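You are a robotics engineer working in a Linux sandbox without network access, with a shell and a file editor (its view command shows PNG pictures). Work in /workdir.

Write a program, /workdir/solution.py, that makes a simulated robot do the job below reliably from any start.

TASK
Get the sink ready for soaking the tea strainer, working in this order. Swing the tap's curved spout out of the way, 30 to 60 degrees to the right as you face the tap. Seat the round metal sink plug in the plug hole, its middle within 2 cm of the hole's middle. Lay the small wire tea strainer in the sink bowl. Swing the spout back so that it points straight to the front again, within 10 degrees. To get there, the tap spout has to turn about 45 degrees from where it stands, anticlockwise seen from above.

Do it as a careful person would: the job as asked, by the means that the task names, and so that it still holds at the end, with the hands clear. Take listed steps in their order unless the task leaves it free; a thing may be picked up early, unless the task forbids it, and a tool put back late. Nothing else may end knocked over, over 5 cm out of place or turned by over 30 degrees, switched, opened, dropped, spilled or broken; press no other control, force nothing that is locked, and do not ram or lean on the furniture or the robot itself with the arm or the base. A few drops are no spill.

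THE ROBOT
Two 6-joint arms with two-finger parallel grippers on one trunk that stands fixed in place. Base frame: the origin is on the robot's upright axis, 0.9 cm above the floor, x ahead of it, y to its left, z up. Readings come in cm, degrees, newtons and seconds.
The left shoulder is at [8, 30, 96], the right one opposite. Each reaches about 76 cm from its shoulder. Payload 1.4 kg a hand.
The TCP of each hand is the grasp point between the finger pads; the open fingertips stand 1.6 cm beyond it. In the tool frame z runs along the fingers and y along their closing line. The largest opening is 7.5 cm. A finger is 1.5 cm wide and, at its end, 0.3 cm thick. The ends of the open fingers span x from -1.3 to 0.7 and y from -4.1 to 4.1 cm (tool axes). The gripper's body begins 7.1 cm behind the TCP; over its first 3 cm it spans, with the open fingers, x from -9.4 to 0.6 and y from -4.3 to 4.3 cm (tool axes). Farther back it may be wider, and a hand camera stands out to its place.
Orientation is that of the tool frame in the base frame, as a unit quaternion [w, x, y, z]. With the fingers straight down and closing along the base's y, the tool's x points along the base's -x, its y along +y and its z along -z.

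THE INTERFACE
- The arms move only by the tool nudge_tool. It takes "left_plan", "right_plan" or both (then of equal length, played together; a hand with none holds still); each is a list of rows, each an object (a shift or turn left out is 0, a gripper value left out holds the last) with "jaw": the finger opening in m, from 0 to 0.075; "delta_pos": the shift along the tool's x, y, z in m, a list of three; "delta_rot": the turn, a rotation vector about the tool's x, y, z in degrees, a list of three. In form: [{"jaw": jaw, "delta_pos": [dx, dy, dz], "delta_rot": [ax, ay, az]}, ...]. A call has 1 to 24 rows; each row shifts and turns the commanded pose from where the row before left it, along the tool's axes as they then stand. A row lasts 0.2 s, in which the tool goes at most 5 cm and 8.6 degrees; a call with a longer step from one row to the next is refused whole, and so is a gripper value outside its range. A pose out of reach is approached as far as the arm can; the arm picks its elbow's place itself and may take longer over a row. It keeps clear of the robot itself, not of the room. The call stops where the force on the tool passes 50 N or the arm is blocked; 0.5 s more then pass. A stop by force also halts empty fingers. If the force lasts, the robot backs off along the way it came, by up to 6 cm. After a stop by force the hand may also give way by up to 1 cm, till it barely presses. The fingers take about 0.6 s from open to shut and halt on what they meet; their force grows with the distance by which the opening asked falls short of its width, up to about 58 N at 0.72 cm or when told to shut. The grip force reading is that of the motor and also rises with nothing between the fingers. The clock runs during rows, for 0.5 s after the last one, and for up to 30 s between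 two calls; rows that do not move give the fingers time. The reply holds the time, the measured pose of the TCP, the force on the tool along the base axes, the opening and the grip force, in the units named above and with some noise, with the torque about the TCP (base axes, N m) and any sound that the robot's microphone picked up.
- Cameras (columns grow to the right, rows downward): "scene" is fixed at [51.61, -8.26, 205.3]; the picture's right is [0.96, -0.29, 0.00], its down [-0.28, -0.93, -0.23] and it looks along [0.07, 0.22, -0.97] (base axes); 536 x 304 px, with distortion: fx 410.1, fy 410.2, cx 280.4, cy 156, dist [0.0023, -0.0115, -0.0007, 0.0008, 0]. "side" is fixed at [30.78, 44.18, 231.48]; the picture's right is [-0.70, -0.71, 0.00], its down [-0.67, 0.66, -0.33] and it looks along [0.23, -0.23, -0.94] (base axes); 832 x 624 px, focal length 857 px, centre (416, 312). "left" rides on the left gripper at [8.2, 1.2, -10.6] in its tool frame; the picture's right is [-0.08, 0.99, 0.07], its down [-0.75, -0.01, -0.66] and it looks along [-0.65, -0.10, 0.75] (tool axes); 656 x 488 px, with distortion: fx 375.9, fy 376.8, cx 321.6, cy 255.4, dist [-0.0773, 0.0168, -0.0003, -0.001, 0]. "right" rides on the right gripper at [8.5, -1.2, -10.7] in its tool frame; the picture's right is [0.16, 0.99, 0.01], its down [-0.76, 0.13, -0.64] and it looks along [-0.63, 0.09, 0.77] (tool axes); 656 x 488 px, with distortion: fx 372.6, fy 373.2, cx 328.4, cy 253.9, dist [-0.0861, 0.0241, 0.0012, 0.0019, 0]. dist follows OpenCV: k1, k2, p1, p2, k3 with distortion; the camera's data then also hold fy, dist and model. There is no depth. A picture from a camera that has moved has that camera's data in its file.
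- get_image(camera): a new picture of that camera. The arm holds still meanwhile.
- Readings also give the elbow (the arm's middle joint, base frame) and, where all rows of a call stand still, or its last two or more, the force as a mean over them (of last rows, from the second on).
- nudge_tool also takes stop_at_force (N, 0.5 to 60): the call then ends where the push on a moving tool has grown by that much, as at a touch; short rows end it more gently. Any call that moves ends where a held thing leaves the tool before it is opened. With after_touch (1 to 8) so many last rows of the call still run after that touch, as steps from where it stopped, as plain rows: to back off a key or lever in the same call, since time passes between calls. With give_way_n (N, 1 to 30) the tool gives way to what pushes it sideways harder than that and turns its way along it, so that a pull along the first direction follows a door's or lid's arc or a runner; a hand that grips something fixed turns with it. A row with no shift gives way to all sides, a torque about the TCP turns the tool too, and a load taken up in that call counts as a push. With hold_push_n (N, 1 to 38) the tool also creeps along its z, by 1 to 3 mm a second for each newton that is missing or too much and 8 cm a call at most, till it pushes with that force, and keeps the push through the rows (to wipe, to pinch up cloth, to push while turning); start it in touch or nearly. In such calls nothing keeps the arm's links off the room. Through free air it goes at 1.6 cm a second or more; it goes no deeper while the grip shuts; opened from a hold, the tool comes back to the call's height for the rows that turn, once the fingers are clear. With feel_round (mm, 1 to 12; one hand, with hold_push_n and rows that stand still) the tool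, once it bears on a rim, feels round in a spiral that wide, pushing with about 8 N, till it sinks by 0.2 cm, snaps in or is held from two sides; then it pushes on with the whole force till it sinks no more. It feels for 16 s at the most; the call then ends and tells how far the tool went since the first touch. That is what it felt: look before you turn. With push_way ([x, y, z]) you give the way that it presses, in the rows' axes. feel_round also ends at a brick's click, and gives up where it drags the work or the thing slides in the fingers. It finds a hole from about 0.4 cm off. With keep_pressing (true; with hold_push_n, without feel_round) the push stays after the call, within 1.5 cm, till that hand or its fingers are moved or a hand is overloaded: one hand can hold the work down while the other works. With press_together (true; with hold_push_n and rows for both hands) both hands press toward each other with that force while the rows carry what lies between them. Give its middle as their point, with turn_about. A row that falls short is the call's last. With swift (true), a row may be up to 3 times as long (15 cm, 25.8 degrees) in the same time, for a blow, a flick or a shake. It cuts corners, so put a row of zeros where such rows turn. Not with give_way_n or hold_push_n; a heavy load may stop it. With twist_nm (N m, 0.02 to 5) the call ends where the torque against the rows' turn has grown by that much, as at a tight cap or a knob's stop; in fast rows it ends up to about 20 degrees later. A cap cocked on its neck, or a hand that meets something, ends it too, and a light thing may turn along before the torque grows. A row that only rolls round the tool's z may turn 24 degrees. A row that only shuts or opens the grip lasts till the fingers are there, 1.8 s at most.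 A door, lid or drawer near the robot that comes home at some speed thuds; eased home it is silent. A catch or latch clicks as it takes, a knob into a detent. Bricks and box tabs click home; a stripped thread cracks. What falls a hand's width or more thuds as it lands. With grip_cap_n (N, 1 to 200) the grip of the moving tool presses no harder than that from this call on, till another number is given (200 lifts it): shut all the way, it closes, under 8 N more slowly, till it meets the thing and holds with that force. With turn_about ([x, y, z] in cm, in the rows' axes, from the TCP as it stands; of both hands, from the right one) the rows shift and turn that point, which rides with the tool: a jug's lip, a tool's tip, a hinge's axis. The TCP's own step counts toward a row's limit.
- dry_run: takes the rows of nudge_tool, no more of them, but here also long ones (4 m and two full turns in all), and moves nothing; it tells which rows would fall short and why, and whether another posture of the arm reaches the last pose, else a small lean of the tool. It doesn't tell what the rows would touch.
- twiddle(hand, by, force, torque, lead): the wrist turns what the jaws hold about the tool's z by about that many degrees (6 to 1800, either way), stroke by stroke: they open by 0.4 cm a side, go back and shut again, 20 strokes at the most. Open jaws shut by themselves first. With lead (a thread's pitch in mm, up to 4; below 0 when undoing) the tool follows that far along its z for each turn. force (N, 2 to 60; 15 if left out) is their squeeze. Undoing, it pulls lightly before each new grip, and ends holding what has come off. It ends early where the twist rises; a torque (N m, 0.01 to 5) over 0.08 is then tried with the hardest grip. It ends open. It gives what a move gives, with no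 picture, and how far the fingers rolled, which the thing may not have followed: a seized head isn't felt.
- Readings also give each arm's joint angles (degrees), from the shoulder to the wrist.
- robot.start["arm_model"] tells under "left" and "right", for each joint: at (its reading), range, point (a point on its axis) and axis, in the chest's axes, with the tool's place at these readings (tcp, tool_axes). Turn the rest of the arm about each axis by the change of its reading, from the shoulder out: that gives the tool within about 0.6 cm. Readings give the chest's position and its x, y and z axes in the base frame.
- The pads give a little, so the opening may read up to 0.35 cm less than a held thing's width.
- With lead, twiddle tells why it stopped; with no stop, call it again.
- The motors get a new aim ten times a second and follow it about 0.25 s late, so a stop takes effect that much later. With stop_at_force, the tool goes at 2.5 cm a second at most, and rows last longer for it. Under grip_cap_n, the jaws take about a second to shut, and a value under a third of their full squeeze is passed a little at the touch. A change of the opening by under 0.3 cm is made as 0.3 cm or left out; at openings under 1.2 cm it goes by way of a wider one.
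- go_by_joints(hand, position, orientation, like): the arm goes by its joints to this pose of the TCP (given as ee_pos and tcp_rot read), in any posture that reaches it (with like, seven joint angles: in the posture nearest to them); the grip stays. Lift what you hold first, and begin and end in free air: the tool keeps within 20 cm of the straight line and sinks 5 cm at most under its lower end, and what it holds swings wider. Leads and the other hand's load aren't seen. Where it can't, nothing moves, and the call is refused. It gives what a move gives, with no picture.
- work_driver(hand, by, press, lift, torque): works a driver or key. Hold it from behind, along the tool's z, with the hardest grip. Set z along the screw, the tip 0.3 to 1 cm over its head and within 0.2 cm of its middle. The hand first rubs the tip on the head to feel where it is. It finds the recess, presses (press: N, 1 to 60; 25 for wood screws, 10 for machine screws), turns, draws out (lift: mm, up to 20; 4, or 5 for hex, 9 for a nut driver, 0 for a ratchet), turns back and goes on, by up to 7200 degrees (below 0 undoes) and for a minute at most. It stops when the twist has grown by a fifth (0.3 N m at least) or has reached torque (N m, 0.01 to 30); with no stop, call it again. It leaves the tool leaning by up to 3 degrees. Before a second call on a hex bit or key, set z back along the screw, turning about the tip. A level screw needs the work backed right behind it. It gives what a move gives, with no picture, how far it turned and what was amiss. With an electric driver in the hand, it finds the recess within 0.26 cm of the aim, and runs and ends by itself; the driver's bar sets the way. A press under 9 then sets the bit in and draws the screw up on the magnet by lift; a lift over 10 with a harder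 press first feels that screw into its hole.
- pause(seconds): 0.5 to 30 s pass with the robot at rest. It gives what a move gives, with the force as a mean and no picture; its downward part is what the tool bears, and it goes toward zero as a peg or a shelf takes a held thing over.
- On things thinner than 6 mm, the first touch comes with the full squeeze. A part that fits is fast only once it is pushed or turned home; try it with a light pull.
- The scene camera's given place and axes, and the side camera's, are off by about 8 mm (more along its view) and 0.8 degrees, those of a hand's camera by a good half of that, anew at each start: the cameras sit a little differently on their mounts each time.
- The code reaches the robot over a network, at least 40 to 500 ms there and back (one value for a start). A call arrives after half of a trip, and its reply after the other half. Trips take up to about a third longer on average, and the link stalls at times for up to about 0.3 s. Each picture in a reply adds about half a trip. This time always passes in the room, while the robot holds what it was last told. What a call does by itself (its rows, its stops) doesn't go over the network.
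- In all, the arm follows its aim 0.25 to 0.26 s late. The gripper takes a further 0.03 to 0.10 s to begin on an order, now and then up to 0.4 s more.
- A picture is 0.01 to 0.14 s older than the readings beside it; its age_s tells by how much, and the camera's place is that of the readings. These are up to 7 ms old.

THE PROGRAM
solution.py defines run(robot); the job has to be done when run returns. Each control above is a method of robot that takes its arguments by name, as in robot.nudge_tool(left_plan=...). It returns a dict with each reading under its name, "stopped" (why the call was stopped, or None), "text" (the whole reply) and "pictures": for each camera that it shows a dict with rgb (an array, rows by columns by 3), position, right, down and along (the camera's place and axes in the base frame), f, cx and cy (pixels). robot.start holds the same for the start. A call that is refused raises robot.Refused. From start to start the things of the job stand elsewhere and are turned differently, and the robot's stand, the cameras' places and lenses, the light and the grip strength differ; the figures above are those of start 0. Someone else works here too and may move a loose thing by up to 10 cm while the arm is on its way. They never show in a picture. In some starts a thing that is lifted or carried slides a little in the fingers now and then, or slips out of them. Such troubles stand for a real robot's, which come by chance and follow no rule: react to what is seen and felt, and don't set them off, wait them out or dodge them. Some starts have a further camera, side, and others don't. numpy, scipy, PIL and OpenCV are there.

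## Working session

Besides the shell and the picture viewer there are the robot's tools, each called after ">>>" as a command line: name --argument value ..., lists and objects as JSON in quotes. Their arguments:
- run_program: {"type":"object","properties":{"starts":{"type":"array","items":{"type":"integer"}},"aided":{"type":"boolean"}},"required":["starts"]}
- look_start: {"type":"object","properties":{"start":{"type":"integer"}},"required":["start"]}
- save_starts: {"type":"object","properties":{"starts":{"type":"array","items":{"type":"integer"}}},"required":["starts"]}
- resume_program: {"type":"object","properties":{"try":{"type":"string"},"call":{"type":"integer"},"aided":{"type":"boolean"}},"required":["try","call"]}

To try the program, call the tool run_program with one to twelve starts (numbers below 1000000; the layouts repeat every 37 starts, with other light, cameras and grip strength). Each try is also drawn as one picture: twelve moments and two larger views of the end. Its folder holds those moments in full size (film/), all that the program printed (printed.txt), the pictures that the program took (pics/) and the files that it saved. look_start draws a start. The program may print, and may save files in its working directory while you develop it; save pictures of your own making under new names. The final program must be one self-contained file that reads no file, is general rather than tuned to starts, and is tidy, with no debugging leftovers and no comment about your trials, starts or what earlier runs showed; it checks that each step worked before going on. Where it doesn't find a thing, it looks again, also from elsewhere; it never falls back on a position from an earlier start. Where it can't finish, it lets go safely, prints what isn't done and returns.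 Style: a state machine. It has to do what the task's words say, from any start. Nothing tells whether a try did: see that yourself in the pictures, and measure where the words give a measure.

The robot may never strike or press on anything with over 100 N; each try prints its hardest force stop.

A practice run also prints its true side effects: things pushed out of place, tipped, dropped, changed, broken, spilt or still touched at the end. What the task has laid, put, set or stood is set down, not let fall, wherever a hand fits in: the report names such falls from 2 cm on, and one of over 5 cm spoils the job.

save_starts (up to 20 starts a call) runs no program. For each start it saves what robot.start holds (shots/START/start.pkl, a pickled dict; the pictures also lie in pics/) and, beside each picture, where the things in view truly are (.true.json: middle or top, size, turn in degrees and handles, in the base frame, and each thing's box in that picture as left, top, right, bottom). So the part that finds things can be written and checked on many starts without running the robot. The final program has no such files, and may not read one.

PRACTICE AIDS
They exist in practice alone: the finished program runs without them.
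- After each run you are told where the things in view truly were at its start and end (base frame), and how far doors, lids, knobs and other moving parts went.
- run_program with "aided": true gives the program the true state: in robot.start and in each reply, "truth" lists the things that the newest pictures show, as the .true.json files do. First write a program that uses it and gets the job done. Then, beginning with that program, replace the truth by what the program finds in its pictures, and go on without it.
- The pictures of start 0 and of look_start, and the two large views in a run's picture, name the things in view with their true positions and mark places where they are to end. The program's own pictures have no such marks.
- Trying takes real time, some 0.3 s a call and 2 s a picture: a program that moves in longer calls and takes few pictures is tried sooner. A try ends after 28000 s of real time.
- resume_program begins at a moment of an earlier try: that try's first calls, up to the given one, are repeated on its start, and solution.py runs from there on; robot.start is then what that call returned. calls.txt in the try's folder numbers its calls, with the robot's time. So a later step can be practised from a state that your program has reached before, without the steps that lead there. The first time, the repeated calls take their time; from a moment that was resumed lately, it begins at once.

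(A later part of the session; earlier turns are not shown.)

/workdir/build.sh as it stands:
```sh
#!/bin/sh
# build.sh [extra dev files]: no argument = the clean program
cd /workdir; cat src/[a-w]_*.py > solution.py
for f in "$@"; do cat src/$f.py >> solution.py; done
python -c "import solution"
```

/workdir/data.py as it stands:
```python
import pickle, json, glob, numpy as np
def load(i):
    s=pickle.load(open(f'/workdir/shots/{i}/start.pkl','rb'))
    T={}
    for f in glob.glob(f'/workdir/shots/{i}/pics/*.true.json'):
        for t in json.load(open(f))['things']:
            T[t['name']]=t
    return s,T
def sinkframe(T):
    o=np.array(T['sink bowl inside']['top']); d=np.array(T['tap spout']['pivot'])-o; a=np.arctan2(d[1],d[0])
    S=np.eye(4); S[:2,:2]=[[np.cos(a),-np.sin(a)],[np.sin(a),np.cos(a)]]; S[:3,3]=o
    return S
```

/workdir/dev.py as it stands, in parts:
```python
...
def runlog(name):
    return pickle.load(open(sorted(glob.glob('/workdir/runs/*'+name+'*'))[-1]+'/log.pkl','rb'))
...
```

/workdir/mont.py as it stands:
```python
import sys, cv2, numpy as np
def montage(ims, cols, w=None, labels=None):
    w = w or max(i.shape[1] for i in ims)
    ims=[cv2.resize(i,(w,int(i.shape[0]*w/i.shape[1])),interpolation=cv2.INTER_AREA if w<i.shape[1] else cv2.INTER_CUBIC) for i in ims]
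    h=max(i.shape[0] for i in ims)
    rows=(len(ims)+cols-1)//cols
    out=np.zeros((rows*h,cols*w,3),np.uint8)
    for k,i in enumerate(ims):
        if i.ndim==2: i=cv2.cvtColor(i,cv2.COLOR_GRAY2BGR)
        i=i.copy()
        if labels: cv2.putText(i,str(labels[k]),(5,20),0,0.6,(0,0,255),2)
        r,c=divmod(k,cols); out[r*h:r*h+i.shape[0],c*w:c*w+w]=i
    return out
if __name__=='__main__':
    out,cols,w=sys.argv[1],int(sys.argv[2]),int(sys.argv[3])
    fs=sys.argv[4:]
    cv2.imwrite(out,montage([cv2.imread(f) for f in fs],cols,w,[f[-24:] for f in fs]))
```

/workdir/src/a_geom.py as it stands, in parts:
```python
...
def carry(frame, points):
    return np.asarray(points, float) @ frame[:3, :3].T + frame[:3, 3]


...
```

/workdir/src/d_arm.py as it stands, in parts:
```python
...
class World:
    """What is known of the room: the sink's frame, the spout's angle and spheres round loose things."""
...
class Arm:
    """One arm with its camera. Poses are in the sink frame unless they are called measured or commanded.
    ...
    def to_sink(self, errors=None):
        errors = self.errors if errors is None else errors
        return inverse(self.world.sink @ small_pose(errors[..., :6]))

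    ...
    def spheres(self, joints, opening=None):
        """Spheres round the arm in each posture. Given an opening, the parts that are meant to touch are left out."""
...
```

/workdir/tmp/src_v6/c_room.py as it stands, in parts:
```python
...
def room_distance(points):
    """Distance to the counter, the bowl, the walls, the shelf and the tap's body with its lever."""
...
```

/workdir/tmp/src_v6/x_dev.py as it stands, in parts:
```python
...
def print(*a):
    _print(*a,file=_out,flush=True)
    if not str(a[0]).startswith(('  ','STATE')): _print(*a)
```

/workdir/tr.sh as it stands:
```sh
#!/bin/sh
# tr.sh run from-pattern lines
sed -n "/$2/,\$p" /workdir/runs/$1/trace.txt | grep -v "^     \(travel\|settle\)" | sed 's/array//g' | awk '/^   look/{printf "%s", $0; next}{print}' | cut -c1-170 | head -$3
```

View /workdir/runs/040_start3036/film.png

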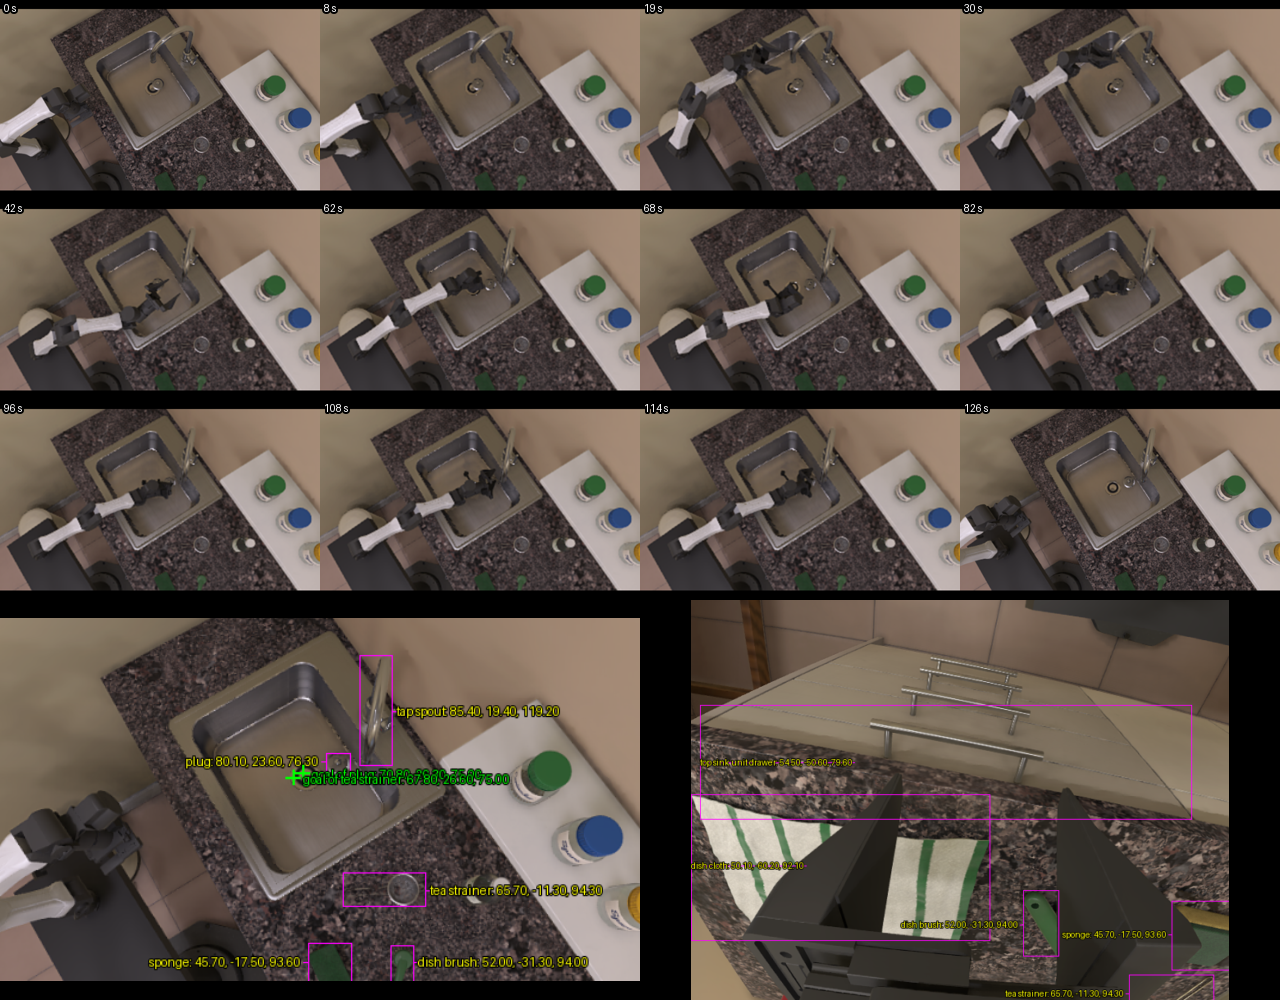

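>>> run_program --starts '[3036,3043]' --aided true

```text
start 3036: the program ran to its end; ended at 329 s after 104 calls; force stops 0; side effects: none; picture: runs/041_start3036/film.png
truly, at the start (base frame, cm): tap spout middle [83.5, 25.3, 119.2], turned to 0.0 degrees (shut 0.0, open 60.0); plug middle [74.3, 26.3, 76.3], turned 71.0 degrees; kitchen sink plug hole top [70.8, 26.3, 75.0], turned -95.0 degrees; tea strainer middle [65.7, -11.3, 94.3], turned -34.0 degrees; sink bowl inside top [67.8, 26.6, 75.0], turned -95.0 degrees; dish cloth middle [50.1, -60.2, 92.1], its own corners [[34.8, -44.2, 92.1], [34.2, -74.4, 92.1], [64.5, -75.7, 92.1], [65.2, -45.4, 92.1]], 100% lying open; dish brush middle [52.0, -31.3, 94.0], turned 36.0 degrees; sponge middle [45.7, -17.5, 93.6]; top sink unit drawer middle [54.5, -50.6, 79.6], slid to 0.0 (shut 0.0, open 47.5)
truly, at the end (base frame, cm): tap spout middle [83.4, 24.9, 119.2], turned to 2.9 degrees (shut 0.0, open 60.0); plug middle [70.8, 26.5, 76.4], turned 41.0 degrees; kitchen sink plug hole top [70.8, 26.3, 75.0], turned -95.0 degrees; tea strainer middle [60.4, 35.2, 77.4], turned 84.0 degrees; sink bowl inside top [67.8, 26.6, 75.0], turned -95.0 degrees; sponge middle [45.7, -17.5, 93.6]; dish brush middle [52.0, -31.3, 94.0], turned 36.0 degrees
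truly, parts that move: tap spout turns from 0 (shut) to 60 (open) degrees: 0 at the start, -0.1 to 45.4 on the way, 2.9 at the end; top sink unit drawer slides from 0 (shut) to 475 (open) mm: 0 at the start, 0 to 0 on the way, 0 at the end; tap lever turns from 0 (shut) to 40 (open) degrees: 0 at the start, 0 to 0 on the way, 0 at the end
Setback in swing_away: the left arm does not reach
Done.

start 3043: the program ran to its end; ended at 310 s after 101 calls; force stops 0; side effects: none; picture: runs/041_start3043/film.png
truly, at the start (base frame, cm): tap spout middle [79.8, 24.1, 118.7], turned to 0.0 degrees (shut 0.0, open 60.0); plug middle [75.7, 32.0, 75.8], turned -153.0 degrees; kitchen sink plug hole top [67.1, 24.7, 74.5], turned -93.0 degrees; tea strainer middle [60.2, -13.9, 93.8], turned -52.0 degrees; sink bowl inside top [64.1, 24.9, 74.5], turned -93.0 degrees; sponge middle [39.7, -23.4, 93.1]; dish cloth middle [49.3, -62.5, 91.5], its own corners [[33.4, -46.9, 91.5], [33.8, -77.2, 91.6], [64.2, -77.4, 91.5], [63.8, -47.2, 91.5]], 100% lying open; dish brush middle [56.6, -34.8, 93.4], turned -2.0 degrees; top sink unit drawer middle [53.3, -52.7, 79.1], slid to 0.0 (shut 0.0, open 47.5)
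truly, at the end (base frame, cm): tap spout middle [79.8, 23.3, 118.7], turned to 5.5 degrees (shut 0.0, open 60.0); plug middle [67.7, 24.5, 75.8], turned -158.0 degrees; kitchen sink plug hole top [67.1, 24.7, 74.5], turned -93.0 degrees; tea strainer middle [54.3, 20.3, 76.8], turned -84.0 degrees; sink bowl inside top [64.1, 24.9, 74.5], turned -93.0 degrees; sponge middle [39.7, -23.4, 93.1]; dish brush middle [56.6, -34.8, 93.4], turned -2.0 degrees
truly, parts that move: tap spout turns from 0 (shut) to 60 (open) degrees: 0 at the start, -3.3 to 46.6 on the way, 5.5 at the end; top sink unit drawer slides from 0 (shut) to 475 (open) mm: 0 at the start, 0 to 0 on the way, 0 at the end; tap lever turns from 0 (shut) to 40 (open) degrees: 0 at the start, 0 to 0 on the way, 0 at the end; second sink unit drawer slides from 0 (shut) to 475 (open) mm: 0 at the start, 0 to 0 on the way, 0 at the end; right sink unit sink cupboard door turns from 0 (shut) to 94 (open) degrees: 0 at the start, 0 to 0 on the way, 0 at the end; left sink unit sink cupboard door turns from 0 (shut) to 94 (open) degrees: 0 at the start, 0 to 0 on the way, 0 at the end
Setback in take_strainer: the strainer does not show where it was
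Done.
```

```bash
cd /workdir && python chk.py 041; ./tr.sh 041_start3036 "STATE swing_away" 52; ls runs/040_start3036 runs/040_start3036/pics; cat runs/040_start3036/pics/$(ls runs/040_start3036/pics | grep json | tail -1)
```

```text
3036 KA!AApTSpstLstLscBB sink 1.20(1) 0.97(1) look>=0.49 cl 1.7 S glide F 18 A set_jaw w 2.24 2.24 2.1 0.22 1.74 2.18
     plug 75 83 61 58 60 67; str 82(0.7) 80 74 75; fit 81(0.7) 72(0.9) 75 48; spout 34 35 38 48 29;
3043 KAApTSpst!stLstLscBB sink 1.19(1) 1.04(2) look>=0.33 cl 1.1 S release F 15 B glide w 2.18 1.93 0.23 1.69 2.27
     plug 69 68 62 53(0.9) 65 57; str 81 86 72 70 69; fit 16(5.7) 76 65 77 34(1.0); spout 41 55 64 31;
STATE swing_away
   look 0 0.96 [-27.2  -3.6  33.3] y-16 p32 l1   look 1 1.03 [-28.7  -2.4  41.1] y5 p48 l-1   FOUND spout 0.34 -0.5 truth 0.0
     set_jaw l t30 [ 5.2 -0.6 40. ] y-41 p115 l-0 lag [ 0.3  0.2 -0. ] F [-3. -0.  0.] w 2.24 16.1 cl2.4 
Setback in swing_away: the left arm does not reach
STATE swing_away
     release l t32 [ 5.2 -0.5 40. ] y-41 p115 l-0 lag [ 0.2  0.1 -0. ] F [-0. -1.  1.] w 7.5 0.1 cl2.5 
     release l t35 [ 0.6  3.7 36.5] y-40 p115 l-1 lag [-0.4  0.1  1. ] F [ 7.  2. -0.] w 7.5 0.0 cl8.3 
   look 2 0.95 [-22.    2.   43.9] y11 p49 l2   FOUND spout 0.35 0.0 truth -0.1
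     set_jaw l t63 [ 5.3 -0.5 39.9] y-40 p115 l0 lag [ 0.1 -0.1  0.1] F [-18.  -4.  -0.] w 2.24 15.9 cl2.5 
     glide l t70 [ 10.9 -12.9  40.3] y6 p116 l-1 lag [ 0.2 -0.7 -1. ] F [-13.   4.  -0.] w 2.22 16.4 cl7.5 
     release l t72 [ 11.  -13.1  40.2] y6 p115 l-1 lag [ 0.2 -0.5 -0.8] F [-1.  1.  0.] w 7.48 0.0 cl2.3 
     release l t75 [  4.8 -14.2  36.5] y5 p114 l-0 lag [-0.4  0.2  1.1] F [ 6. -2. -1.] w 7.48 0.1 cl8.2 
STATE swing_away
   look 3 0.75 [ -2.  -12.5  48.6] y39 p49 l-68   FOUND spout 0.38 45.0 truth 45.4
STATE find_plug
   look 4 0.72 [-7.2 -6.5 26.9] y91 p-24 l-29   FOUND plug 0.75 [6.6 0.2 0. ] truth (([ 6.5,  0.3, -0.1]), 0)
   look 5 0.58 [ 1.1 -2.7 19.1] y34 p20 l-53   FOUND plug 0.83 [6.5 0.3 0. ] truth (([ 6.5,  0.3, -0.1]), 0)
STATE take_plug
   plan left 5.6 [6.1 0.3 2.4] y-15 p50 l13 2.0
   plan right inf
   look 6 0.64 [ 4.6 -0.1  8.7] y-16 p45 l11   FOUND plug 0.61 [6.8 0.1 0. ] truth (([ 6.5,  0.3, -0.1]), 0)
   look 7 9.00 [ 5.1 -0.2  5.2] y-15 p49 l13   FOUND plug 0.58 [6.4 0.  0. ] truth (([ 6.5,  0.3, -0.1]), 0)
     set_jaw l t112 [6.3 0.1 2.6] y-15 p50 l13 lag [0.2 0.  0.4] F [ 4. -0.  0.] w 2.1 27.0 cl2.0 
STATE seat_plug
     glide l t114 [6.1 0.2 4. ] y-15 p49 l13 lag [ 0.6 -0.1  2. ] F [ 4.  0. -3.] w 2.1 26.1 cl3.8 
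   look 8 0.55 [1.7 0.4 3.9] y-45 p49 l12     glide l t128 [2.6 0.2 2.7] y-45 p51 l13 lag [ 0.3 -0.  -0.6] F [-4.  1.  3.] w 2.08 26.1 cl1.7 
     release l t130 [2.7 0.3 2.8] y-45 p51 l13 lag [ 0.1 -0.1 -0.7] F [-6.  0.  1.] w 4.18 0.0 cl1.8 
     release l t133 [1.3 1.1 7.9] y-45 p50 l13 lag [0.3 0.3 1.7] F [ 1. -1. -2.] w 4.18 0.1 cl6.3 
STATE find_plug
   look 9 0.49 [-4.   2.5 14.2] y-71 p-2 l29   FOUND plug 0.60 [2.7 0.1 0. ] truth (([3. , 0.2, 0.1]), 1)
STATE find_strainer
   look 10 1.01 [-30.1 -27.7  41. ] y24 p42 l9   look 11 0.91 [-14.8 -43.9  35.4] y-68 p-24 l38   FOUND str 0.82 (([  0.4, -37.9,  19.7]), -29, 1) truth (([  1.1, -37.9, 
   look 12 0.96 [ -6.7 -41.8  30.1] y-66 p-9 l35   FOUND str 0.80 (([  0.6, -38.1,  19.6]), -29, 1) truth (([  1.1, -37.9,  19.7]), -29, 0)
STATE take_strainer
   plan left inf
   plan right 12.7 [  2.6 -42.9  20.3] y-39 p40 l25 0.5
   look 13 0.65 [  0.9 -42.2  26.9] y-39 p40 l26   FOUND fit 0.81 (([  0.4, -38. ,  19.8]), -29, 1) truth (([  1.1, -37.9,  19.7]), -29, 0)
   look 14 9.00 [  0.9 -43.   22.7] y-39 p40 l24   FOUND fit 0.72 (([  0.3, -38.3,  19.9]), -29, 1) truth (([  1.1, -37.9,  19.7]), -29, 0)
     set_jaw r t183 [  2.8 -42.8  20.4] y-39 p41 l25 lag [-0.1 -0.2 -0.3] F [-2. -2. -1.] w 0.22 31.4 cl4.3 
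STATE lay_strainer
     glide r t186 [  2.7 -43.   22.1] y-39 p40 l24 lag [ 0.1 -0.   0.4] F [11.  3.  3.] w 0.22 31.3 cl6.1 
   look 15 0.57 [-14.8 -32.3  21.9] y-25 p39 l23     glide r t198 [-15.2 -32.1  20.4] y-25 p40 l24 lag [0.  0.1 0.4] F [-4. -4. -3.] w 0.22 31.3 cl4.4 
     release r t200 [-15.2 -32.1  20.4] y-25 p40 l24 lag [0.1 0.2 0.4] F [ 1.  0. -1.] w 3.22 0.1 cl4.5 
     release r t203 [-16.6 -32.   26.7] y-25 p41 l24 lag [-0.1  0.1  0.5] F [-1. -2. -3.] w 3.22 0.1 cl9.3 
STATE find_strainer
   look 16 0.75 [-19.1 -34.9  30.6] y-65 p-29 l26   FOUND str 0.74 (([-16.7, -26.7,  19.9]), -32, 1) truth (([-16.4, -26.6,  19.8]), -29, 9)
STATE take_strainer
   plan left 0.7 [-17.7 -26.   19.6] y-32 p25 l0 1.6957844127811355
   plan right 11.0 [-15.5 -30.7  20. ] y119 p15 l-21 0.5
   look 17 0.89 [-18.3 -25.2  26.8] y-32 p25 l0   FOUND fit 0.75 (([-16.8, -26.3,  19.9]), -32, 1) truth (([-16.4, -26.6,  19.8]), -29, 9)
   look 18 9.00 [-18.2 -25.5  22.8] y-32 p24 l-0   FOUND fit 0.48 (([-16.8, -26.3,  19.9]), -32, 1) truth (([-16.4, -26.6,  19.8]), -29, 9)
     set_jaw l t233 [-18.1 -25.8  19.3] y-32 p25 l-0 lag [0.2 0.1 0.7] F [-2.  2.  0.] w 1.74 26.4 cl5.2 
runs/040_start3036:
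calls.txt
film
film.png
pics
printed.txt
solution.py

runs/040_start3036/pics:
000_left.json
000_left.png
000_right.json
000_right.png
000_scene.json
000_scene.png
000_side.json
000_side.png
001_scene.json
001_scene.png
002_side.json
002_side.png
005_left.json
005_left.png
007_left.json
007_left.png
021_left.json
021_left.png
024_left.json
024_left.png
026_left.json
026_left.png
029_left.json
029_left.png
032_left.json
032_left.png
035_left.json
035_left.png
038_left.json
038_left.png
042_left.json
042_left.png
{"position": [66.93, 30.42, 77.42], "right": [0.4844, 0.7016, 0.5225], "down": [-0.4124, -0.3437, 0.8437], "along": [0.7715, -0.6242, 0.1229], "f": 361.5, "cx": 319.5, "cy": 249.4, "fy": 360.1, "dist": [-0.1175, 0.0213, -0.0002, -0.0014, 0], "model": "radial", "age_s": 0.019}
```

```bash
cd /workdir && cat src/x_resume.py; head -22 runs/040_start3036/calls.txt; grep -h "leant\|blocked" runs/0[23]*/trace.txt | cut -c1-230 | head -20
```

```text
_init0=_R.__init__
def _init1(s,r):
    _init0(s,r); s.start=dict(r.start); s.start['pictures']={}
    for c in ('scene','side','left','right'):
        try: s.start['pictures'][c]=s.get_image(c)['pictures'][c]
        except Exception: pass
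_R.__init__=_init1
_w0=World.__init__
def _w1(s): _w0(s); s.spout=0.78
World.__init__=_w1
1 0.6 s get_image
2 1.2 s get_image
3 8.4 s nudge_tool
4 9.0 s get_image
5 11.7 s nudge_tool
6 12.1 s get_image
7 19.0 s nudge_tool
8 21.9 s nudge_tool
9 25.0 s nudge_tool
10 30.3 s nudge_tool
11 36.6 s nudge_tool
12 38.5 s nudge_tool
13 41.8 s nudge_tool
14 46.4 s nudge_tool
15 46.8 s get_image
16 52.1 s nudge_tool
17 52.5 s get_image
18 56.4 s nudge_tool
19 56.8 s get_image
20 62.3 s nudge_tool
21 62.6 s get_image
22 67.5 s nudge_tool
     set_jaw r t84 [ 2.1 17.7  4.6] y93 p54 l-47 lag [-1.8  0.7 -3.9] F [-5. -0.  4.] w 0.93 30.8 cl0.4  the right forearm leant on something, up to 8 N
     release r t88 [ 0.4 15.9  8.2] y94 p52 l-44 lag [ 0.2 -0.3  1. ] F [ 6.  0. -1.] w 3.42 0.1 cl2.7  the right forearm leant on something, up to 5 N
     settle r t118 [ 1.1 17.9  4.8] y79 p59 l-37 lag [-1.4  0.5 -4.6] F [-6. -1.  7.] w 3.71 0.1 cl0.4  the right forearm leant on something, up to 11 N
     settle r t119 [ 1.2 17.9  5. ] y79 p59 l-37 lag [-0.6  0.9 -1.8] F [ 8. -1.  0.] w 3.68 0.0 cl0.5  the right forearm leant on something, up to 18 N
     settle r t121 [ 1.  18.   5.1] y79 p60 l-37 lag [-0.5  1.1 -1.9] F [ 9. -2.  0.] w 3.71 0.1 cl0.3  the right forearm leant on something, up to 15 N
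     settle r t123 [ 1.  18.1  5.1] y79 p60 l-37 lag [-0.9  1.2 -3.1] F [ 8. -2.  2.] w 3.71 0.1 cl0.3  the right forearm leant on something, up to 13 N
     set_jaw r t125 [ 1.  17.9  5. ] y79 p60 l-37 lag [-0.8  1.3 -3. ] F [-3. -2.  3.] w 0.0 0.0 cl0.3  the right forearm leant on something, up to 14 N
     release r t127 [ 1.  17.9  4.9] y79 p59 l-37 lag [-0.8  1.4 -3. ] F [-7. -1.  5.] w 3.71 0.0 cl0.4  the right forearm leant on something, up to 7 N
     release r t129 [-0.5 16.6  9.9] y79 p59 l-37 lag [0.3 0.  0.7] F [14. -1. -4.] w 3.71 0.2 cl2.7  the right forearm leant on something, up to 13 N
     glide r t76 [-0.3 16.   3.2] y90 p55 l-39 lag [0. 0. 0.] F [ 0.  0. -0.] w 0.0 8.1 cl0.4 stopped in row 5 (right hand): the held thing left the tool; the commanded pose is now the measured one the right forearm leant on somet
     glide r t107 [ 0.3 16.   3.6] y101 p49 l-49 lag [0. 0. 0.] F [ 0. -1. -1.] w 0.0 42.2 cl0.5 stopped in row 4 (right hand): the held thing left the tool; the commanded pose is now the measured one the right forearm leant on so
     glide r t87 [2.2 8.8 4.2] y102 p50 l-50 lag [-0.5 -0.7 -0.4] F [ 8. -1. -4.] w 1.08 9.2 cl2.4  the right forearm leant on something, up to 6 N
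     glide r t87 [2.2 8.8 4.6] y94 p54 l-45 lag [-0.8 -0.6 -1. ] F [ 6.  0. -2.] w 0.85 24.0 cl2.1  the right forearm leant on something, up to 6 N
     glide r t85 [2.1 9.1 4.7] y101 p52 l-51 lag [-0.6 -0.7 -0.7] F [ 6. -0. -2.] w 0.84 22.3 cl2.0  the right forearm leant on something, up to 9 N
     glide r t72 [ 0.2 15.5  2.7] y102 p49 l-47 lag [0. 0. 0.] F [-1.  1. -1.] w 0.0 0.1 cl0.4 stopped in row 5 (right hand): the held thing left the tool; the commanded pose is now the measured one the right forearm leant on some
     glide r t78 [1.6 8.5 3.1] y103 p50 l-48 lag [-0.3 -0.6 -0. ] F [ 6. -1. -1.] w 1.98 14.3 cl1.8  the right forearm leant on something, up to 14 N
     glide r t82 [2.  8.2 2.9] y103 p50 l-48 lag [-0.  -0.5  0.8] F [ 8. -1. -4.] w 1.86 14.1 cl1.6  the right forearm leant on something, up to 13 N
     glide r t76 [1.8 8.2 2.7] y91 p56 l-40 lag [ 0.  -0.3  0.9] F [ 6. -1. -2.] w 2.07 15.3 cl1.0  the right forearm leant on something, up to 16 N
     glide r t82 [1.8 7.7 1.6] y95 p51 l-42 lag [ 0.2 -0.1  1.2] F [ 7. -2. -4.] w 0.03 0.0 cl0.7  the right forearm leant on something, up to 11 N
     settle r t75 [ 1.5 16.9  3. ] y89 p58 l-41 lag [-0.9  0.1 -2.4] F [-6.  0.  4.] w 2.13 3.3 cl0.2  the right forearm leant on something, up to 6 N
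```

```bash
cd /workdir && cat > solution.py <<'EOF'
def run(robot):
    print("\n".join(l for l in robot.start["text"].split("\n") if not l.startswith(("right","chest"))))
EOF
python - <<'EOF'
import cv2,numpy as np
ims=[cv2.imread('/workdir/runs/040_start3036/pics/%s_left.png'%n) for n in ('038','042')]
cv2.imwrite('/workdir/tmp/m.png',np.hstack(ims))
EOF
```

```text
(no output)
```

>>> resume_program --try "040_start3036" --call 31

```text
start 3036: the program ran to its end; ended at 93 s after 0 calls; force stops 0; side effects: the hand isn't clear of sink sink drain1 plug; picture: runs/042_start3036/film.png
truly, at the start (base frame, cm): tap spout middle [83.5, 25.3, 119.2], turned to 0.0 degrees (shut 0.0, open 60.0); plug middle [74.3, 26.3, 76.3], turned 71.0 degrees; kitchen sink plug hole top [70.8, 26.3, 75.0], turned -95.0 degrees; tea strainer middle [65.7, -11.3, 94.3], turned -34.0 degrees; sink bowl inside top [67.8, 26.6, 75.0], turned -95.0 degrees; dish cloth middle [50.1, -60.2, 92.1], its own corners [[34.8, -44.2, 92.1], [34.2, -74.4, 92.1], [64.5, -75.7, 92.1], [65.2, -45.4, 92.1]], 100% lying open; dish brush middle [52.0, -31.3, 94.0], turned 36.0 degrees; sponge middle [45.7, -17.5, 93.6]; top sink unit drawer middle [54.5, -50.6, 79.6], slid to 0.0 (shut 0.0, open 47.5)
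truly, at the end (base frame, cm): tap spout middle [85.4, 19.4, 119.2], turned to 46.7 degrees (shut 0.0, open 60.0); plug middle [79.6, 22.0, 76.3], turned 70.0 degrees; kitchen sink plug hole top [70.8, 26.3, 75.0], turned -95.0 degrees; tea strainer middle [65.7, -11.3, 94.3], turned -34.0 degrees; sink bowl inside top [67.8, 26.6, 75.0], turned -95.0 degrees; tap lever middle [90.7, 18.7, 99.2], turned to 0.0 degrees (shut 0.0, open 40.0); dish cloth middle [50.1, -60.2, 92.1], its own corners [[34.8, -44.2, 92.1], [34.2, -74.4, 92.1], [64.5, -75.7, 92.1], [65.2, -45.4, 92.1]], 100% lying open; dish brush middle [52.0, -31.3, 94.0], turned 36.0 degrees; sponge middle [45.7, -17.5, 93.6]; top sink unit drawer middle [54.5, -50.6, 79.6], slid to 0.0 (shut 0.0, open 47.5)
truly, parts that move: tap spout turns from 0 (shut) to 60 (open) degrees: 0 at the start, 0 to 46.7 on the way, 46.7 at the end; top sink unit drawer slides from 0 (shut) to 475 (open) mm: 0 at the start, 0 to 0 on the way, 0 at the end; tap lever turns from 0 (shut) to 40 (open) degrees: 0 at the start, 0 to 0 on the way, 0 at the end
time: 92.6
left_ee_pos: [79.36, 22.97, 77.49]
left_tcp_rot: [0.529, 0.357, 0.763, 0.099]
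left_ft_force: [-4.9, 0.0, 3.5]
left_torque: [-0.01, -0.05, 0.07]
left_width: 3.12
left_finger_force: 0.1
left_joint angles: [5.8, 91.0, 0.0, 23.4, 0.7, 82.1, -39.4]
left_elbow: [34.2, 27.11, 95.5]
left joints allow a turn about the tool's z of: [70.0, -10.0]
the left forearm leant on something, up to 8 N
```

>>> resume_program --try "040_start3036" --call 33

```text
start 3036: the program ran to its end; ended at 98 s after 0 calls; force stops 0; side effects: the hand isn't clear of sink sink drain1 plug; picture: runs/043_start3036/film.png
truly, at the start (base frame, cm): tap spout middle [83.5, 25.3, 119.2], turned to 0.0 degrees (shut 0.0, open 60.0); plug middle [74.3, 26.3, 76.3], turned 71.0 degrees; kitchen sink plug hole top [70.8, 26.3, 75.0], turned -95.0 degrees; tea strainer middle [65.7, -11.3, 94.3], turned -34.0 degrees; sink bowl inside top [67.8, 26.6, 75.0], turned -95.0 degrees; dish cloth middle [50.1, -60.2, 92.1], its own corners [[34.8, -44.2, 92.1], [34.2, -74.4, 92.1], [64.5, -75.7, 92.1], [65.2, -45.4, 92.1]], 100% lying open; dish brush middle [52.0, -31.3, 94.0], turned 36.0 degrees; sponge middle [45.7, -17.5, 93.6]; top sink unit drawer middle [54.5, -50.6, 79.6], slid to 0.0 (shut 0.0, open 47.5)
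truly, at the end (base frame, cm): tap spout middle [85.4, 19.4, 119.2], turned to 46.7 degrees (shut 0.0, open 60.0); plug middle [79.9, 22.8, 76.3], turned 68.0 degrees; kitchen sink plug hole top [70.8, 26.3, 75.0], turned -95.0 degrees; tea strainer middle [65.7, -11.3, 94.3], turned -34.0 degrees; sink bowl inside top [67.8, 26.6, 75.0], turned -95.0 degrees; tap lever middle [90.7, 18.7, 99.2], turned to 0.0 degrees (shut 0.0, open 40.0); dish cloth middle [50.1, -60.2, 92.1], its own corners [[34.8, -44.2, 92.1], [34.2, -74.4, 92.1], [64.5, -75.7, 92.1], [65.2, -45.4, 92.1]], 100% lying open; dish brush middle [52.0, -31.3, 94.0], turned 36.0 degrees; sponge middle [45.7, -17.5, 93.6]; top sink unit drawer middle [54.5, -50.6, 79.6], slid to 0.0 (shut 0.0, open 47.5)
truly, parts that move: tap spout turns from 0 (shut) to 60 (open) degrees: 0 at the start, 0 to 46.7 on the way, 46.7 at the end; top sink unit drawer slides from 0 (shut) to 475 (open) mm: 0 at the start, 0 to 0 on the way, 0 at the end; tap lever turns from 0 (shut) to 40 (open) degrees: 0 at the start, 0 to 0 on the way, 0 at the end
time: 97.7
left_ee_pos: [79.72, 22.48, 78.1]
left_tcp_rot: [0.544, 0.361, 0.751, 0.1]
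left_ft_force: [4.7, -0.7, -0.6]
left_torque: [0.0, -0.02, -0.01]
left_width: 0.0
left_finger_force: 26.3
left_joint angles: [6.1, 90.6, 0.0, 24.5, -2.1, 81.5, -39.6]
left_elbow: [34.2, 27.01, 95.7]
left joints allow a turn about the tool's z of: [70.0, -10.0]
the left forearm leant on something, up to 54 N
hardest press of base, trunk or arm so far: 53 N
stops so far: 1
stopped in row 5 (left hand): the arm was blocked (forearm on something outside); the commanded pose is now the measured one
```

View /workdir/tmp/m.png

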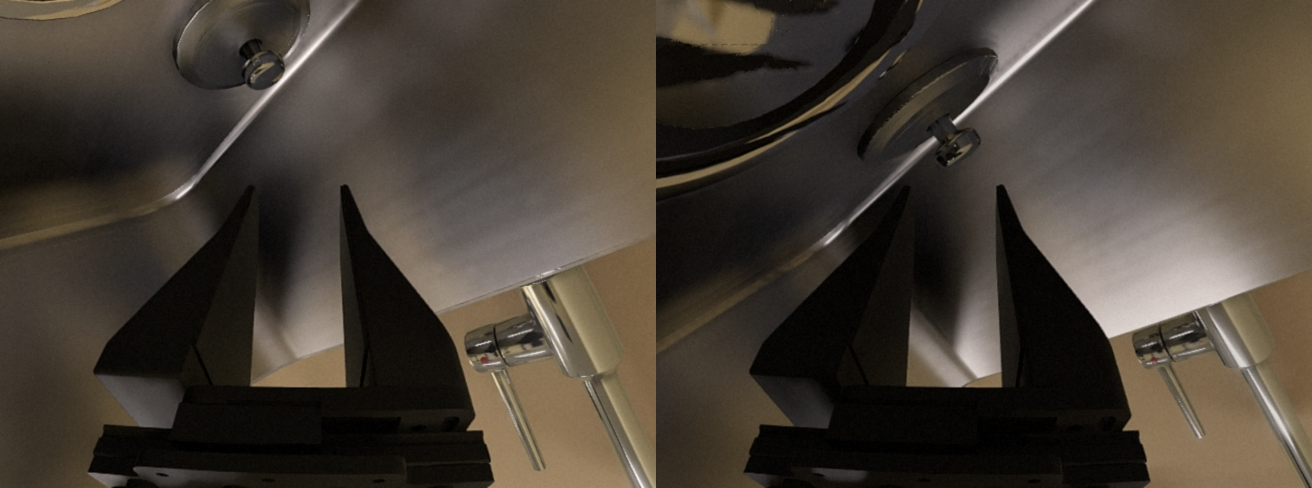

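```bash
cd /workdir && ./build.sh x_dev x_resume && echo ok
```

```text
ok
```

>>> resume_program --try "040_start3036" --call 23 --aided true

```text
start 3036: the program ran to its end; ended at 208 s after 53 calls; force stops 0; side effects: pressed on sink sink bowl1 with the arm or base; picture: runs/044_start3036/film.png
truly, at the start (base frame, cm): tap spout middle [83.5, 25.3, 119.2], turned to 0.0 degrees (shut 0.0, open 60.0); plug middle [74.3, 26.3, 76.3], turned 71.0 degrees; kitchen sink plug hole top [70.8, 26.3, 75.0], turned -95.0 degrees; tea strainer middle [65.7, -11.3, 94.3], turned -34.0 degrees; sink bowl inside top [67.8, 26.6, 75.0], turned -95.0 degrees; dish cloth middle [50.1, -60.2, 92.1], its own corners [[34.8, -44.2, 92.1], [34.2, -74.4, 92.1], [64.5, -75.7, 92.1], [65.2, -45.4, 92.1]], 100% lying open; dish brush middle [52.0, -31.3, 94.0], turned 36.0 degrees; sponge middle [45.7, -17.5, 93.6]; top sink unit drawer middle [54.5, -50.6, 79.6], slid to 0.0 (shut 0.0, open 47.5)
truly, at the end (base frame, cm): tap spout middle [85.4, 19.4, 119.2], turned to 46.7 degrees (shut 0.0, open 60.0); plug middle [80.4, 20.9, 76.3], turned 68.0 degrees; kitchen sink plug hole top [70.8, 26.3, 75.0], turned -95.0 degrees; tea strainer middle [65.7, -11.3, 94.3], turned -34.0 degrees; sink bowl inside top [67.8, 26.6, 75.0], turned -95.0 degrees; dish cloth middle [50.1, -60.2, 92.1], its own corners [[34.8, -44.2, 92.1], [34.2, -74.4, 92.1], [64.5, -75.7, 92.1], [65.2, -45.4, 92.1]], 100% lying open; dish brush middle [52.0, -31.3, 94.0], turned 36.0 degrees; sponge middle [45.7, -17.5, 93.6]; top sink unit drawer middle [54.5, -50.6, 79.6], slid to 0.0 (shut 0.0, open 47.5)
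truly, parts that move: tap spout turns from 0 (shut) to 60 (open) degrees: 0 at the start, 0 to 46.7 on the way, 46.7 at the end; top sink unit drawer slides from 0 (shut) to 475 (open) mm: 0 at the start, 0 to 0 on the way, 0 at the end; tap lever turns from 0 (shut) to 40 (open) degrees: 0 at the start, 0 to 0 on the way, 0 at the end
Setback in drag_plug: the left arm was stopped: stopped in row 5 (left hand): the arm was blocked (forearm on something outside); the commanded pose is now the measured one
Setback in find_plug: the left arm was stopped: stopped in row 4 (left hand): the arm was blocked (forearm on something outside); the commanded pose is now the measured one
Setback in find_plug: the left arm was stopped: stopped in row 5 (left hand): the arm was blocked (forearm on something outside); the commanded pose is now the measured one
Setback in find_plug: the left arm was stopped: stopped in row 3 (left hand): the arm was blocked (forearm on something outside); the commanded pose is now the measured one
Setback in find_plug: the left arm was stopped: stopped in row 3 (left hand): the arm was blocked (forearm on something outside); the commanded pose is now the measured one
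Setback in find_plug: the left arm was stopped: stopped in row 9 (left hand): the arm was blocked (forearm on something outside); the commanded pose is now the measured one
Setback in find_plug: the left arm was stopped: stopped in row 3 (left hand): the arm was blocked (forearm on something outside); the commanded pose is now the measured one
Setback in find_plug: the left arm was stopped: stopped in row 3 (left hand): the arm was blocked (forearm on something outside); the commanded pose is now the measured one
Setback in drag_plug: the plug does not show where it was
Not done: seating the plug; laying the strainer in the bowl; swinging the spout back.
```

```bash
cd /workdir && grep -A34 "STATE drag_plug" runs/044_start3036/trace.txt | head -60 | cut -c1-215 | sed 's/the commanded pose is now the measured one//; s/(forearm on something outside)//'; python - <<'EOF'
import pickle,numpy as np,re
np.set_printoptions(precision=1,suppress=True,linewidth=200)
M=pickle.load(open('/workdir/runs/044_start3036/moves.pkl','rb'))
k=[i for i,m in enumerate(M) if 'blocked' in m['text']][0]
for m in M[k-3:k+6]:
    print('q',np.degrees(m['q']),'cmd',np.degrees(m['cmd']),re.findall(r'up to \d+ N|row \d+',m['text']))
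    if 'blocked' in m['text']: print(np.degrees(m['aims'][:6,:4]).T)
EOF
```

```text
STATE drag_plug
   drag left 35.7 [10.9 -3.4  2.6] y-32 p60 l36
   drag right inf [11.6 -3.7  2.5] y58 p31 l-42
   drag left 35.7 [10.9 -3.4  2.6] y-32 p60 l36
     travel l t104 [ 7.3 -2.4 10.9] y-37 p51 l31 lag [-0.1 -0.  -1.9] F [-7.  1.  0.] w 3.12 0.1 cl8.0 
   look 4 0.86 [ 7.3 -2.9 10.4] y-38 p51 l31
   FOUND plug 0.71 [12.3 -3.7  0. ] truth (array([12.1, -3.6, -0.1]), 0)
   drag left 31.1 [11.1 -3.5  2.6] y-32 p60 l36
     travel l t108 [ 9.1 -3.1 10.4] y-32 p61 l37 lag [ 0.   0.1 -2.2] F [-4.  0.  1.] w 3.12 0.0 cl4.8 
     settle l t112 [ 9.5 -4.2  4.2] y-32 p59 l36 lag [-0.  -0.1 -1.7] F [-9.  2.  2.] w 3.12 0.0 cl1.6 
   look 5 9.00 [ 9.5 -4.2  4.2] y-32 p60 l36
   FOUND plug 0.43 [12.3 -3.8  0. ] truth (array([12.1, -3.6, -0.1]), 0)
     settle l t115 [11.2 -3.5  3.3] y-31 p60 l36 lag [-0.3  0.1 -2.5] F [-7.  1.  2.] w 3.12 0.0 cl0.4 
     settle l t117 [11.4 -3.5  3.3] y-31 p61 l36 lag [-0.7  0.1 -3.3] F [ 6. -1.  0.] w 3.12 0.0 cl0.2  the left forearm leant on something, up to 15 N
     set_jaw l t120 [11.7 -3.7  3.7] y-31 p62 l37 lag [-1.   0.3 -3.6] F [-3.  1.  4.] w 0.0 19.6 cl0.1  the left forearm leant on something, up to 21 N
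     glide l t122 [12.2 -3.6  4.7] y-30 p65 l39 lag [0. 0. 0.] F [ 1. -0.  2.] w 0.0 19.8 cl0.1 stopped in row 5 (left hand): the arm was blocked ; the commanded pose is now the measure
Setback in drag_plug: the left arm was stopped: stopped in row 5 (left hand): the arm was blocked ; 
STATE find_plug
     release l t125 [12.2 -3.7  4.8] y-30 p65 l39 lag [-0.   0.1 -0.1] F [ 3.  0. -1.] w 3.1 0.1 cl0.2  the left forearm leant on something, up to 45 N stops so far: 1
     release l t128 [13.3 -3.6  7.3] y-27 p71 l45 lag [0. 0. 0.] F [14. -2. -4.] w 3.1 0.0 cl0.2 stopped in row 4 (left hand): the arm was blocked ; the commanded pose is now the measur
Setback in find_plug: the left arm was stopped: stopped in row 4 (left hand): the arm was blocked ; 
STATE find_plug
     travel l t131 [13.7 -2.7  8.3] y-26 p71 l52 lag [0. 0. 0.] F [-1. -0.  1.] w 7.46 0.0 cl0.2 stopped in row 5 (left hand): the arm was blocked ; the commanded pose is now the measur
Setback in find_plug: the left arm was stopped: stopped in row 5 (left hand): the arm was blocked ; 
STATE find_plug
     travel l t134 [14.  -3.   9.3] y-29 p71 l57 lag [0. 0. 0.] F [4. 1. 2.] w 7.46 0.0 cl0.2 stopped in row 3 (left hand): the arm was blocked ; the commanded pose is now the measured 
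Setback in find_plug: the left arm was stopped: stopped in row 3 (left hand): the arm was blocked ; 
STATE find_plug
     travel l t136 [14.  -3.1  9.4] y-27 p73 l55 lag [0. 0. 0.] F [12. -1. -3.] w 7.46 0.0 cl0.2 stopped in row 3 (left hand): the arm was blocked ; the commanded pose is now the measur
Setback in find_plug: the left arm was stopped: stopped in row 3 (left hand): the arm was blocked ; 
STATE find_plug
     travel l t139 [13.3 -3.9  7.4] y-24 p74 l39 lag [0. 0. 0.] F [13. -1. -4.] w 7.46 0.0 cl0.3 stopped in row 9 (left hand): the arm was blocked ; the commanded pose is now the measur
Setback in find_plug: the left arm was stopped: stopped in row 9 (left hand): the arm was blocked ; 
STATE find_plug
     travel l t140 [13.1 -3.5  6.9] y-24 p72 l40 lag [0. 0. 0.] F [16. -2. -2.] w 7.46 0.0 cl0.3 stopped in row 3 (left hand): the arm was blocked ; the commanded pose is now the measur
--
STATE drag_plug
   drag left 46.8 [11.1 -3.5  2.7] y43 p50 l-47
   drag right inf [11.8 -3.4  2.5] y58 p31 l-42
   drag left 46.8 [11.1 -3.5  2.7] y43 p50 l-47
     travel l t157 [ 9.3 -4.   8.7] y47 p45 l-43 lag [-0.1  0.2 -0.4] F [-9.  1.  1.] w 2.98 0.0 cl6.2  stops so far: 8
   look 7 0.77 [ 9.3 -4.7  8. ] y47 p45 l-44
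   FOUND plug 0.69 [12.  -3.2  0. ] truth (array([12.1, -3.2, -0.1]), 0)
   drag left 29.3 [11.2 -3.4  2.5] y41 p54 l-44
     travel l t161 [ 8.9 -4.1  6.3] y42 p52 l-43 lag [0.4 0.2 1.7] F [ 3. -0. -2.] w 2.98 0.0 cl3.4  stops so far: 8
     settle l t163 [ 9.2 -2.8  4.1] y41 p54 l-44 lag [ 0.1  0.2 -0.4] F [-7. -0.  2.] w 2.98 0.1 cl1.6  stops so far: 8
   look 8 9.00 [ 9.2 -2.8  4.2] y41 p54 l-44
   FOUND plug 0.18 [10.4 -4.6  0. ] truth (array([12.1, -3.2, -0.1]), 0)
Setback in drag_plug: the plug does not show where it was
STATE find_plug
     release l t166 [ 9.2 -2.8  4.1] y41 p54 l-44 lag [ 0.1  0.2 -0.4] F [-7. -0.  2.] w 2.98 0.0 cl1.6  stops so far: 8
     release l t169 [ 7.3 -3.2  9.1] y41 p54 l-44 lag [-0.  -0.1  0.9] F [ 6. -0. -2.] w 2.98 0.1 cl3.2  the left forearm leant on something, up to 9 N stops so far: 8
     travel l t172 [ 5.4  0.2 18.5] y86 p-15 l-61 lag [-0.   0.1  0.9] F [-5. -1. -1.] w 7.48 0.1 cl8.8  stops so far: 8
   look 9 0.62 [ 5.4  0.8 18.7] y85 p-15 l-61
   FOUND plug 0.75 [12.2 -2.9  0. ] truth (array([12.1, -3.2, -0.1]), 0)
STATE take_plug
   plan left inf
   plan right inf
STATE drag_plug
   drag left 39.0 [11.  -3.2  2.7] y38 p54 l-44
q [  5.5  90.   25.2   1.2  78.7 -41. ] cmd [  5.3  97.6  13.7   6.5  78.1 -40.2] []
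q [  5.4  91.4  22.6   1.9  78.  -41. ] cmd [  5.1  98.2  13.7   6.7  77.5 -40.5] ['up to 15 N']
q [  5.4  91.5  22.5   0.9  77.5 -41.3] cmd [  5.1  98.2  13.7   6.7  77.5 -40.5] ['up to 21 N']
q [  5.4  90.9  24.   -2.7  77.5 -42.1] cmd [  5.4  90.8  24.1  -2.8  77.5 -42.1] ['up to 149 N', 'row 5']
[[ 5.2  5.2  5.4  5.7  6.   6.4]
 [97.7 96.1 93.1 92.3 91.4 90.6]
 [13.7 16.9 23.  23.2 23.3 22.9]
 [ 6.4  4.6  1.1  2.1  3.5  5.4]]
q [  5.4  91.1  23.2  -2.2  77.5 -41.9] cmd [  5.4  90.8  24.1  -2.8  77.5 -42.1] ['up to 45 N']
q [  5.5  90.7  24.   -8.5  77.7 -45.7] cmd [  5.5  90.4  24.6  -8.8  77.6 -45.7] ['up to 147 N', 'row 4']
[[  5.4   5.5   5.7   6.    6.2   5.8]
 [ 90.8  89.   85.4  81.4  77.7  75.9]
 [ 24.1  27.3  33.6  40.2  45.7  47.2]
 [ -2.8  -4.3  -7.1  -9.9 -11.9 -11.4]]
q [  5.6  90.4  25.  -11.2  80.  -51.5] cmd [  5.6  90.3  25.1 -11.2  79.9 -51.5] ['up to 177 N', 'row 5']
[[ 5.7  5.8  6.   6.2  6.3  6.5]
 [89.9 89.2 88.4 87.6 86.9 86.1]
 [24.7 25.3 26.  26.6 27.3 27.9]
 [-7.4 -6.2 -5.1 -4.  -2.8 -1.7]]
q [  5.5  90.2  25.3 -12.9  78.  -56.9] cmd [  5.5  90.4  25.  -12.9  78.  -56.9] ['up to 146 N', 'row 3']
[[ 4.9  4.1  3.4  2.6  1.9  1.2]
 [88.8 87.1 85.5 83.9 82.3 80.6]
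 [25.8 26.5 27.3 28.  28.7 29.5]
 [-9.  -6.7 -4.5 -2.2  0.   2.2]]
q [  5.5  90.2  25.3 -13.3  78.  -54.4] cmd [  5.5  90.4  24.8 -12.9  77.9 -54.4] ['up to 54 N', 'row 3']
[[  5.3   5.1   4.9   4.7   4.4   4.2]
 [ 89.8  89.4  89.   88.6  88.2  87.8]
 [ 25.6  26.   26.3  26.6  26.9  27.3]
 [-12.6 -12.2 -11.8 -11.5 -11.1 -10.7]]
```

```bash
cd /workdir; ls runs/043_start3036/film runs/044_start3036/film | head -40; cat > t50.py <<'EOF'
from dev import *
L=runlog('044_start3036'); M=pickle.load(open('/workdir/runs/044_start3036/moves.pkl','rb'))
s=load(2); s=s[0] if isinstance(s,tuple) else s
class R: start=s
w=World(); l=L[4]; w.sink=l['sink']; w.spout=l['spout']
a=Arm(R,'left',w); a.errors=l['err']; a.camera=l['cam']
print('errors',a.errors[:3],np.degrees(a.errors[3:12]), 'true sink vs est',carry(a.to_sink(),l['S'][:3,3]))
k=[i for i,m in enumerate(M) if 'blocked' in m['text']][0]
for m in M[k-3:k+5:2]:
    p,r=a.spheres(m['q'],3.0); d=room_distance(p[0])-r; o=np.argsort(d)[:5]
    print(np.degrees(m['q'])); 
    for i in o: print('   ',i,a.body[i,0] if i<len(a.body) else 'h',p[0,i],r[i],'%.2f'%d[i])
print(a.kin.points, a.kin.axes, np.degrees(a.kin.at), np.degrees(a.kin.limits))
EOF
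python t50.py
```

```text
runs/043_start3036/film:
00_89s.png
01_89s.png
02_89s.png
03_96s.png
04_96s.png
05_96s.png
06_96s.png
07_96s.png
08_96s.png
09_98s.png
10_98s.png
11_98s.png

runs/044_start3036/film:
00_0s.png
01_19s.png
02_37s.png
03_52s.png
04_68s.png
05_81s.png
06_91s.png
07_121s.png
08_136s.png
09_157s.png
10_189s.png
11_208s.png
errors [1.35 1.38 0.02] [ 0.07 -0.1  -0.35  0.04  0.   -0.06 -2.5   0.71 -4.22] true sink vs est [-1.14 -0.55  0.18]
[  5.5  90.   25.2   1.2  78.7 -41. ]
    7 2.0 [-16.66  -4.06  19.41] 1.8 0.41
    16 2.0 [-16.62  -1.66  19.41] 1.8 0.42
    40 h [0.04 5.78 2.66] 1.8 0.86
    3 1.0 [-34.56  -2.55  21.23] 3.7 1.29
    6 2.0 [-14.39  -4.1   18.35] 1.8 1.29
[  5.4  91.5  22.5   0.9  77.5 -41.3]
    7 2.0 [-16.63  -3.98  19.1 ] 1.8 0.12
    16 2.0 [-16.59  -1.58  19.09] 1.8 0.13
    3 1.0 [-34.57  -2.5   20.54] 3.7 0.77
    40 h [0.67 5.77 2.73] 1.8 0.93
    17 2.0 [-18.87  -1.54  20.11] 1.8 1.01
[  5.4  91.1  23.2  -2.2  77.5 -41.9]
    7 2.0 [-16.63  -3.98  19.19] 1.8 0.20
    16 2.0 [-16.6   -1.58  19.18] 1.8 0.21
    3 1.0 [-34.57  -2.5   20.73] 3.7 0.90
    17 2.0 [-18.87  -1.54  20.21] 1.8 1.11
    8 2.0 [-18.91  -3.94  20.22] 1.8 1.12
[  5.6  90.4  25.  -11.2  80.  -51.5]
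    7 2.0 [-16.67  -4.14  19.17] 1.8 0.17
    16 2.0 [-16.62  -1.74  19.16] 1.8 0.18
    17 2.0 [-18.88  -1.69  20.24] 1.8 1.14
    8 2.0 [-18.92  -4.09  20.24] 1.8 1.14
    3 1.0 [-34.57  -2.6   21.05] 3.7 1.14
[[  6.01  29.99  91.9 ]
 [  8.01  30.    95.99]
 [ 10.2   30.01 122.3 ]
 [ 34.91  30.11 127.35]
 [ 38.86  30.13 119.95]
 [ 34.91  30.16 116.42]] [[ 0.    0.   -1.  ]
 [-0.    1.    0.  ]
 [-0.    1.    0.  ]
 [-0.    1.    0.  ]
 [ 1.    0.    0.  ]
 [ 0.   -0.01  1.  ]] [-0.25  4.76 87.45 87.79 90.74 -0.19] [[-148.    173.  ]
 [ -88.    118.  ]
 [  15.48  175.  ]
 [ -88.     88.  ]
 [   2.    178.  ]
 [-118.    118.  ]]
```

```bash
cd /workdir && python - <<'EOF'
import cv2,numpy as np
a=cv2.imread('/workdir/runs/043_start3036/film/11_98s.png'); print(a.shape)
h,w=a.shape[:2]
c=a[int(.2*h):int(.85*h),int(.08*w):int(.62*w)]
cv2.imwrite('/workdir/tmp/m.png',cv2.resize((255*(c/255)**.7).astype(np.uint8),None,fx=900/c.shape[1],fy=900/c.shape[1],interpolation=cv2.INTER_CUBIC))
EOF
```

```text
(400, 640, 3)
```

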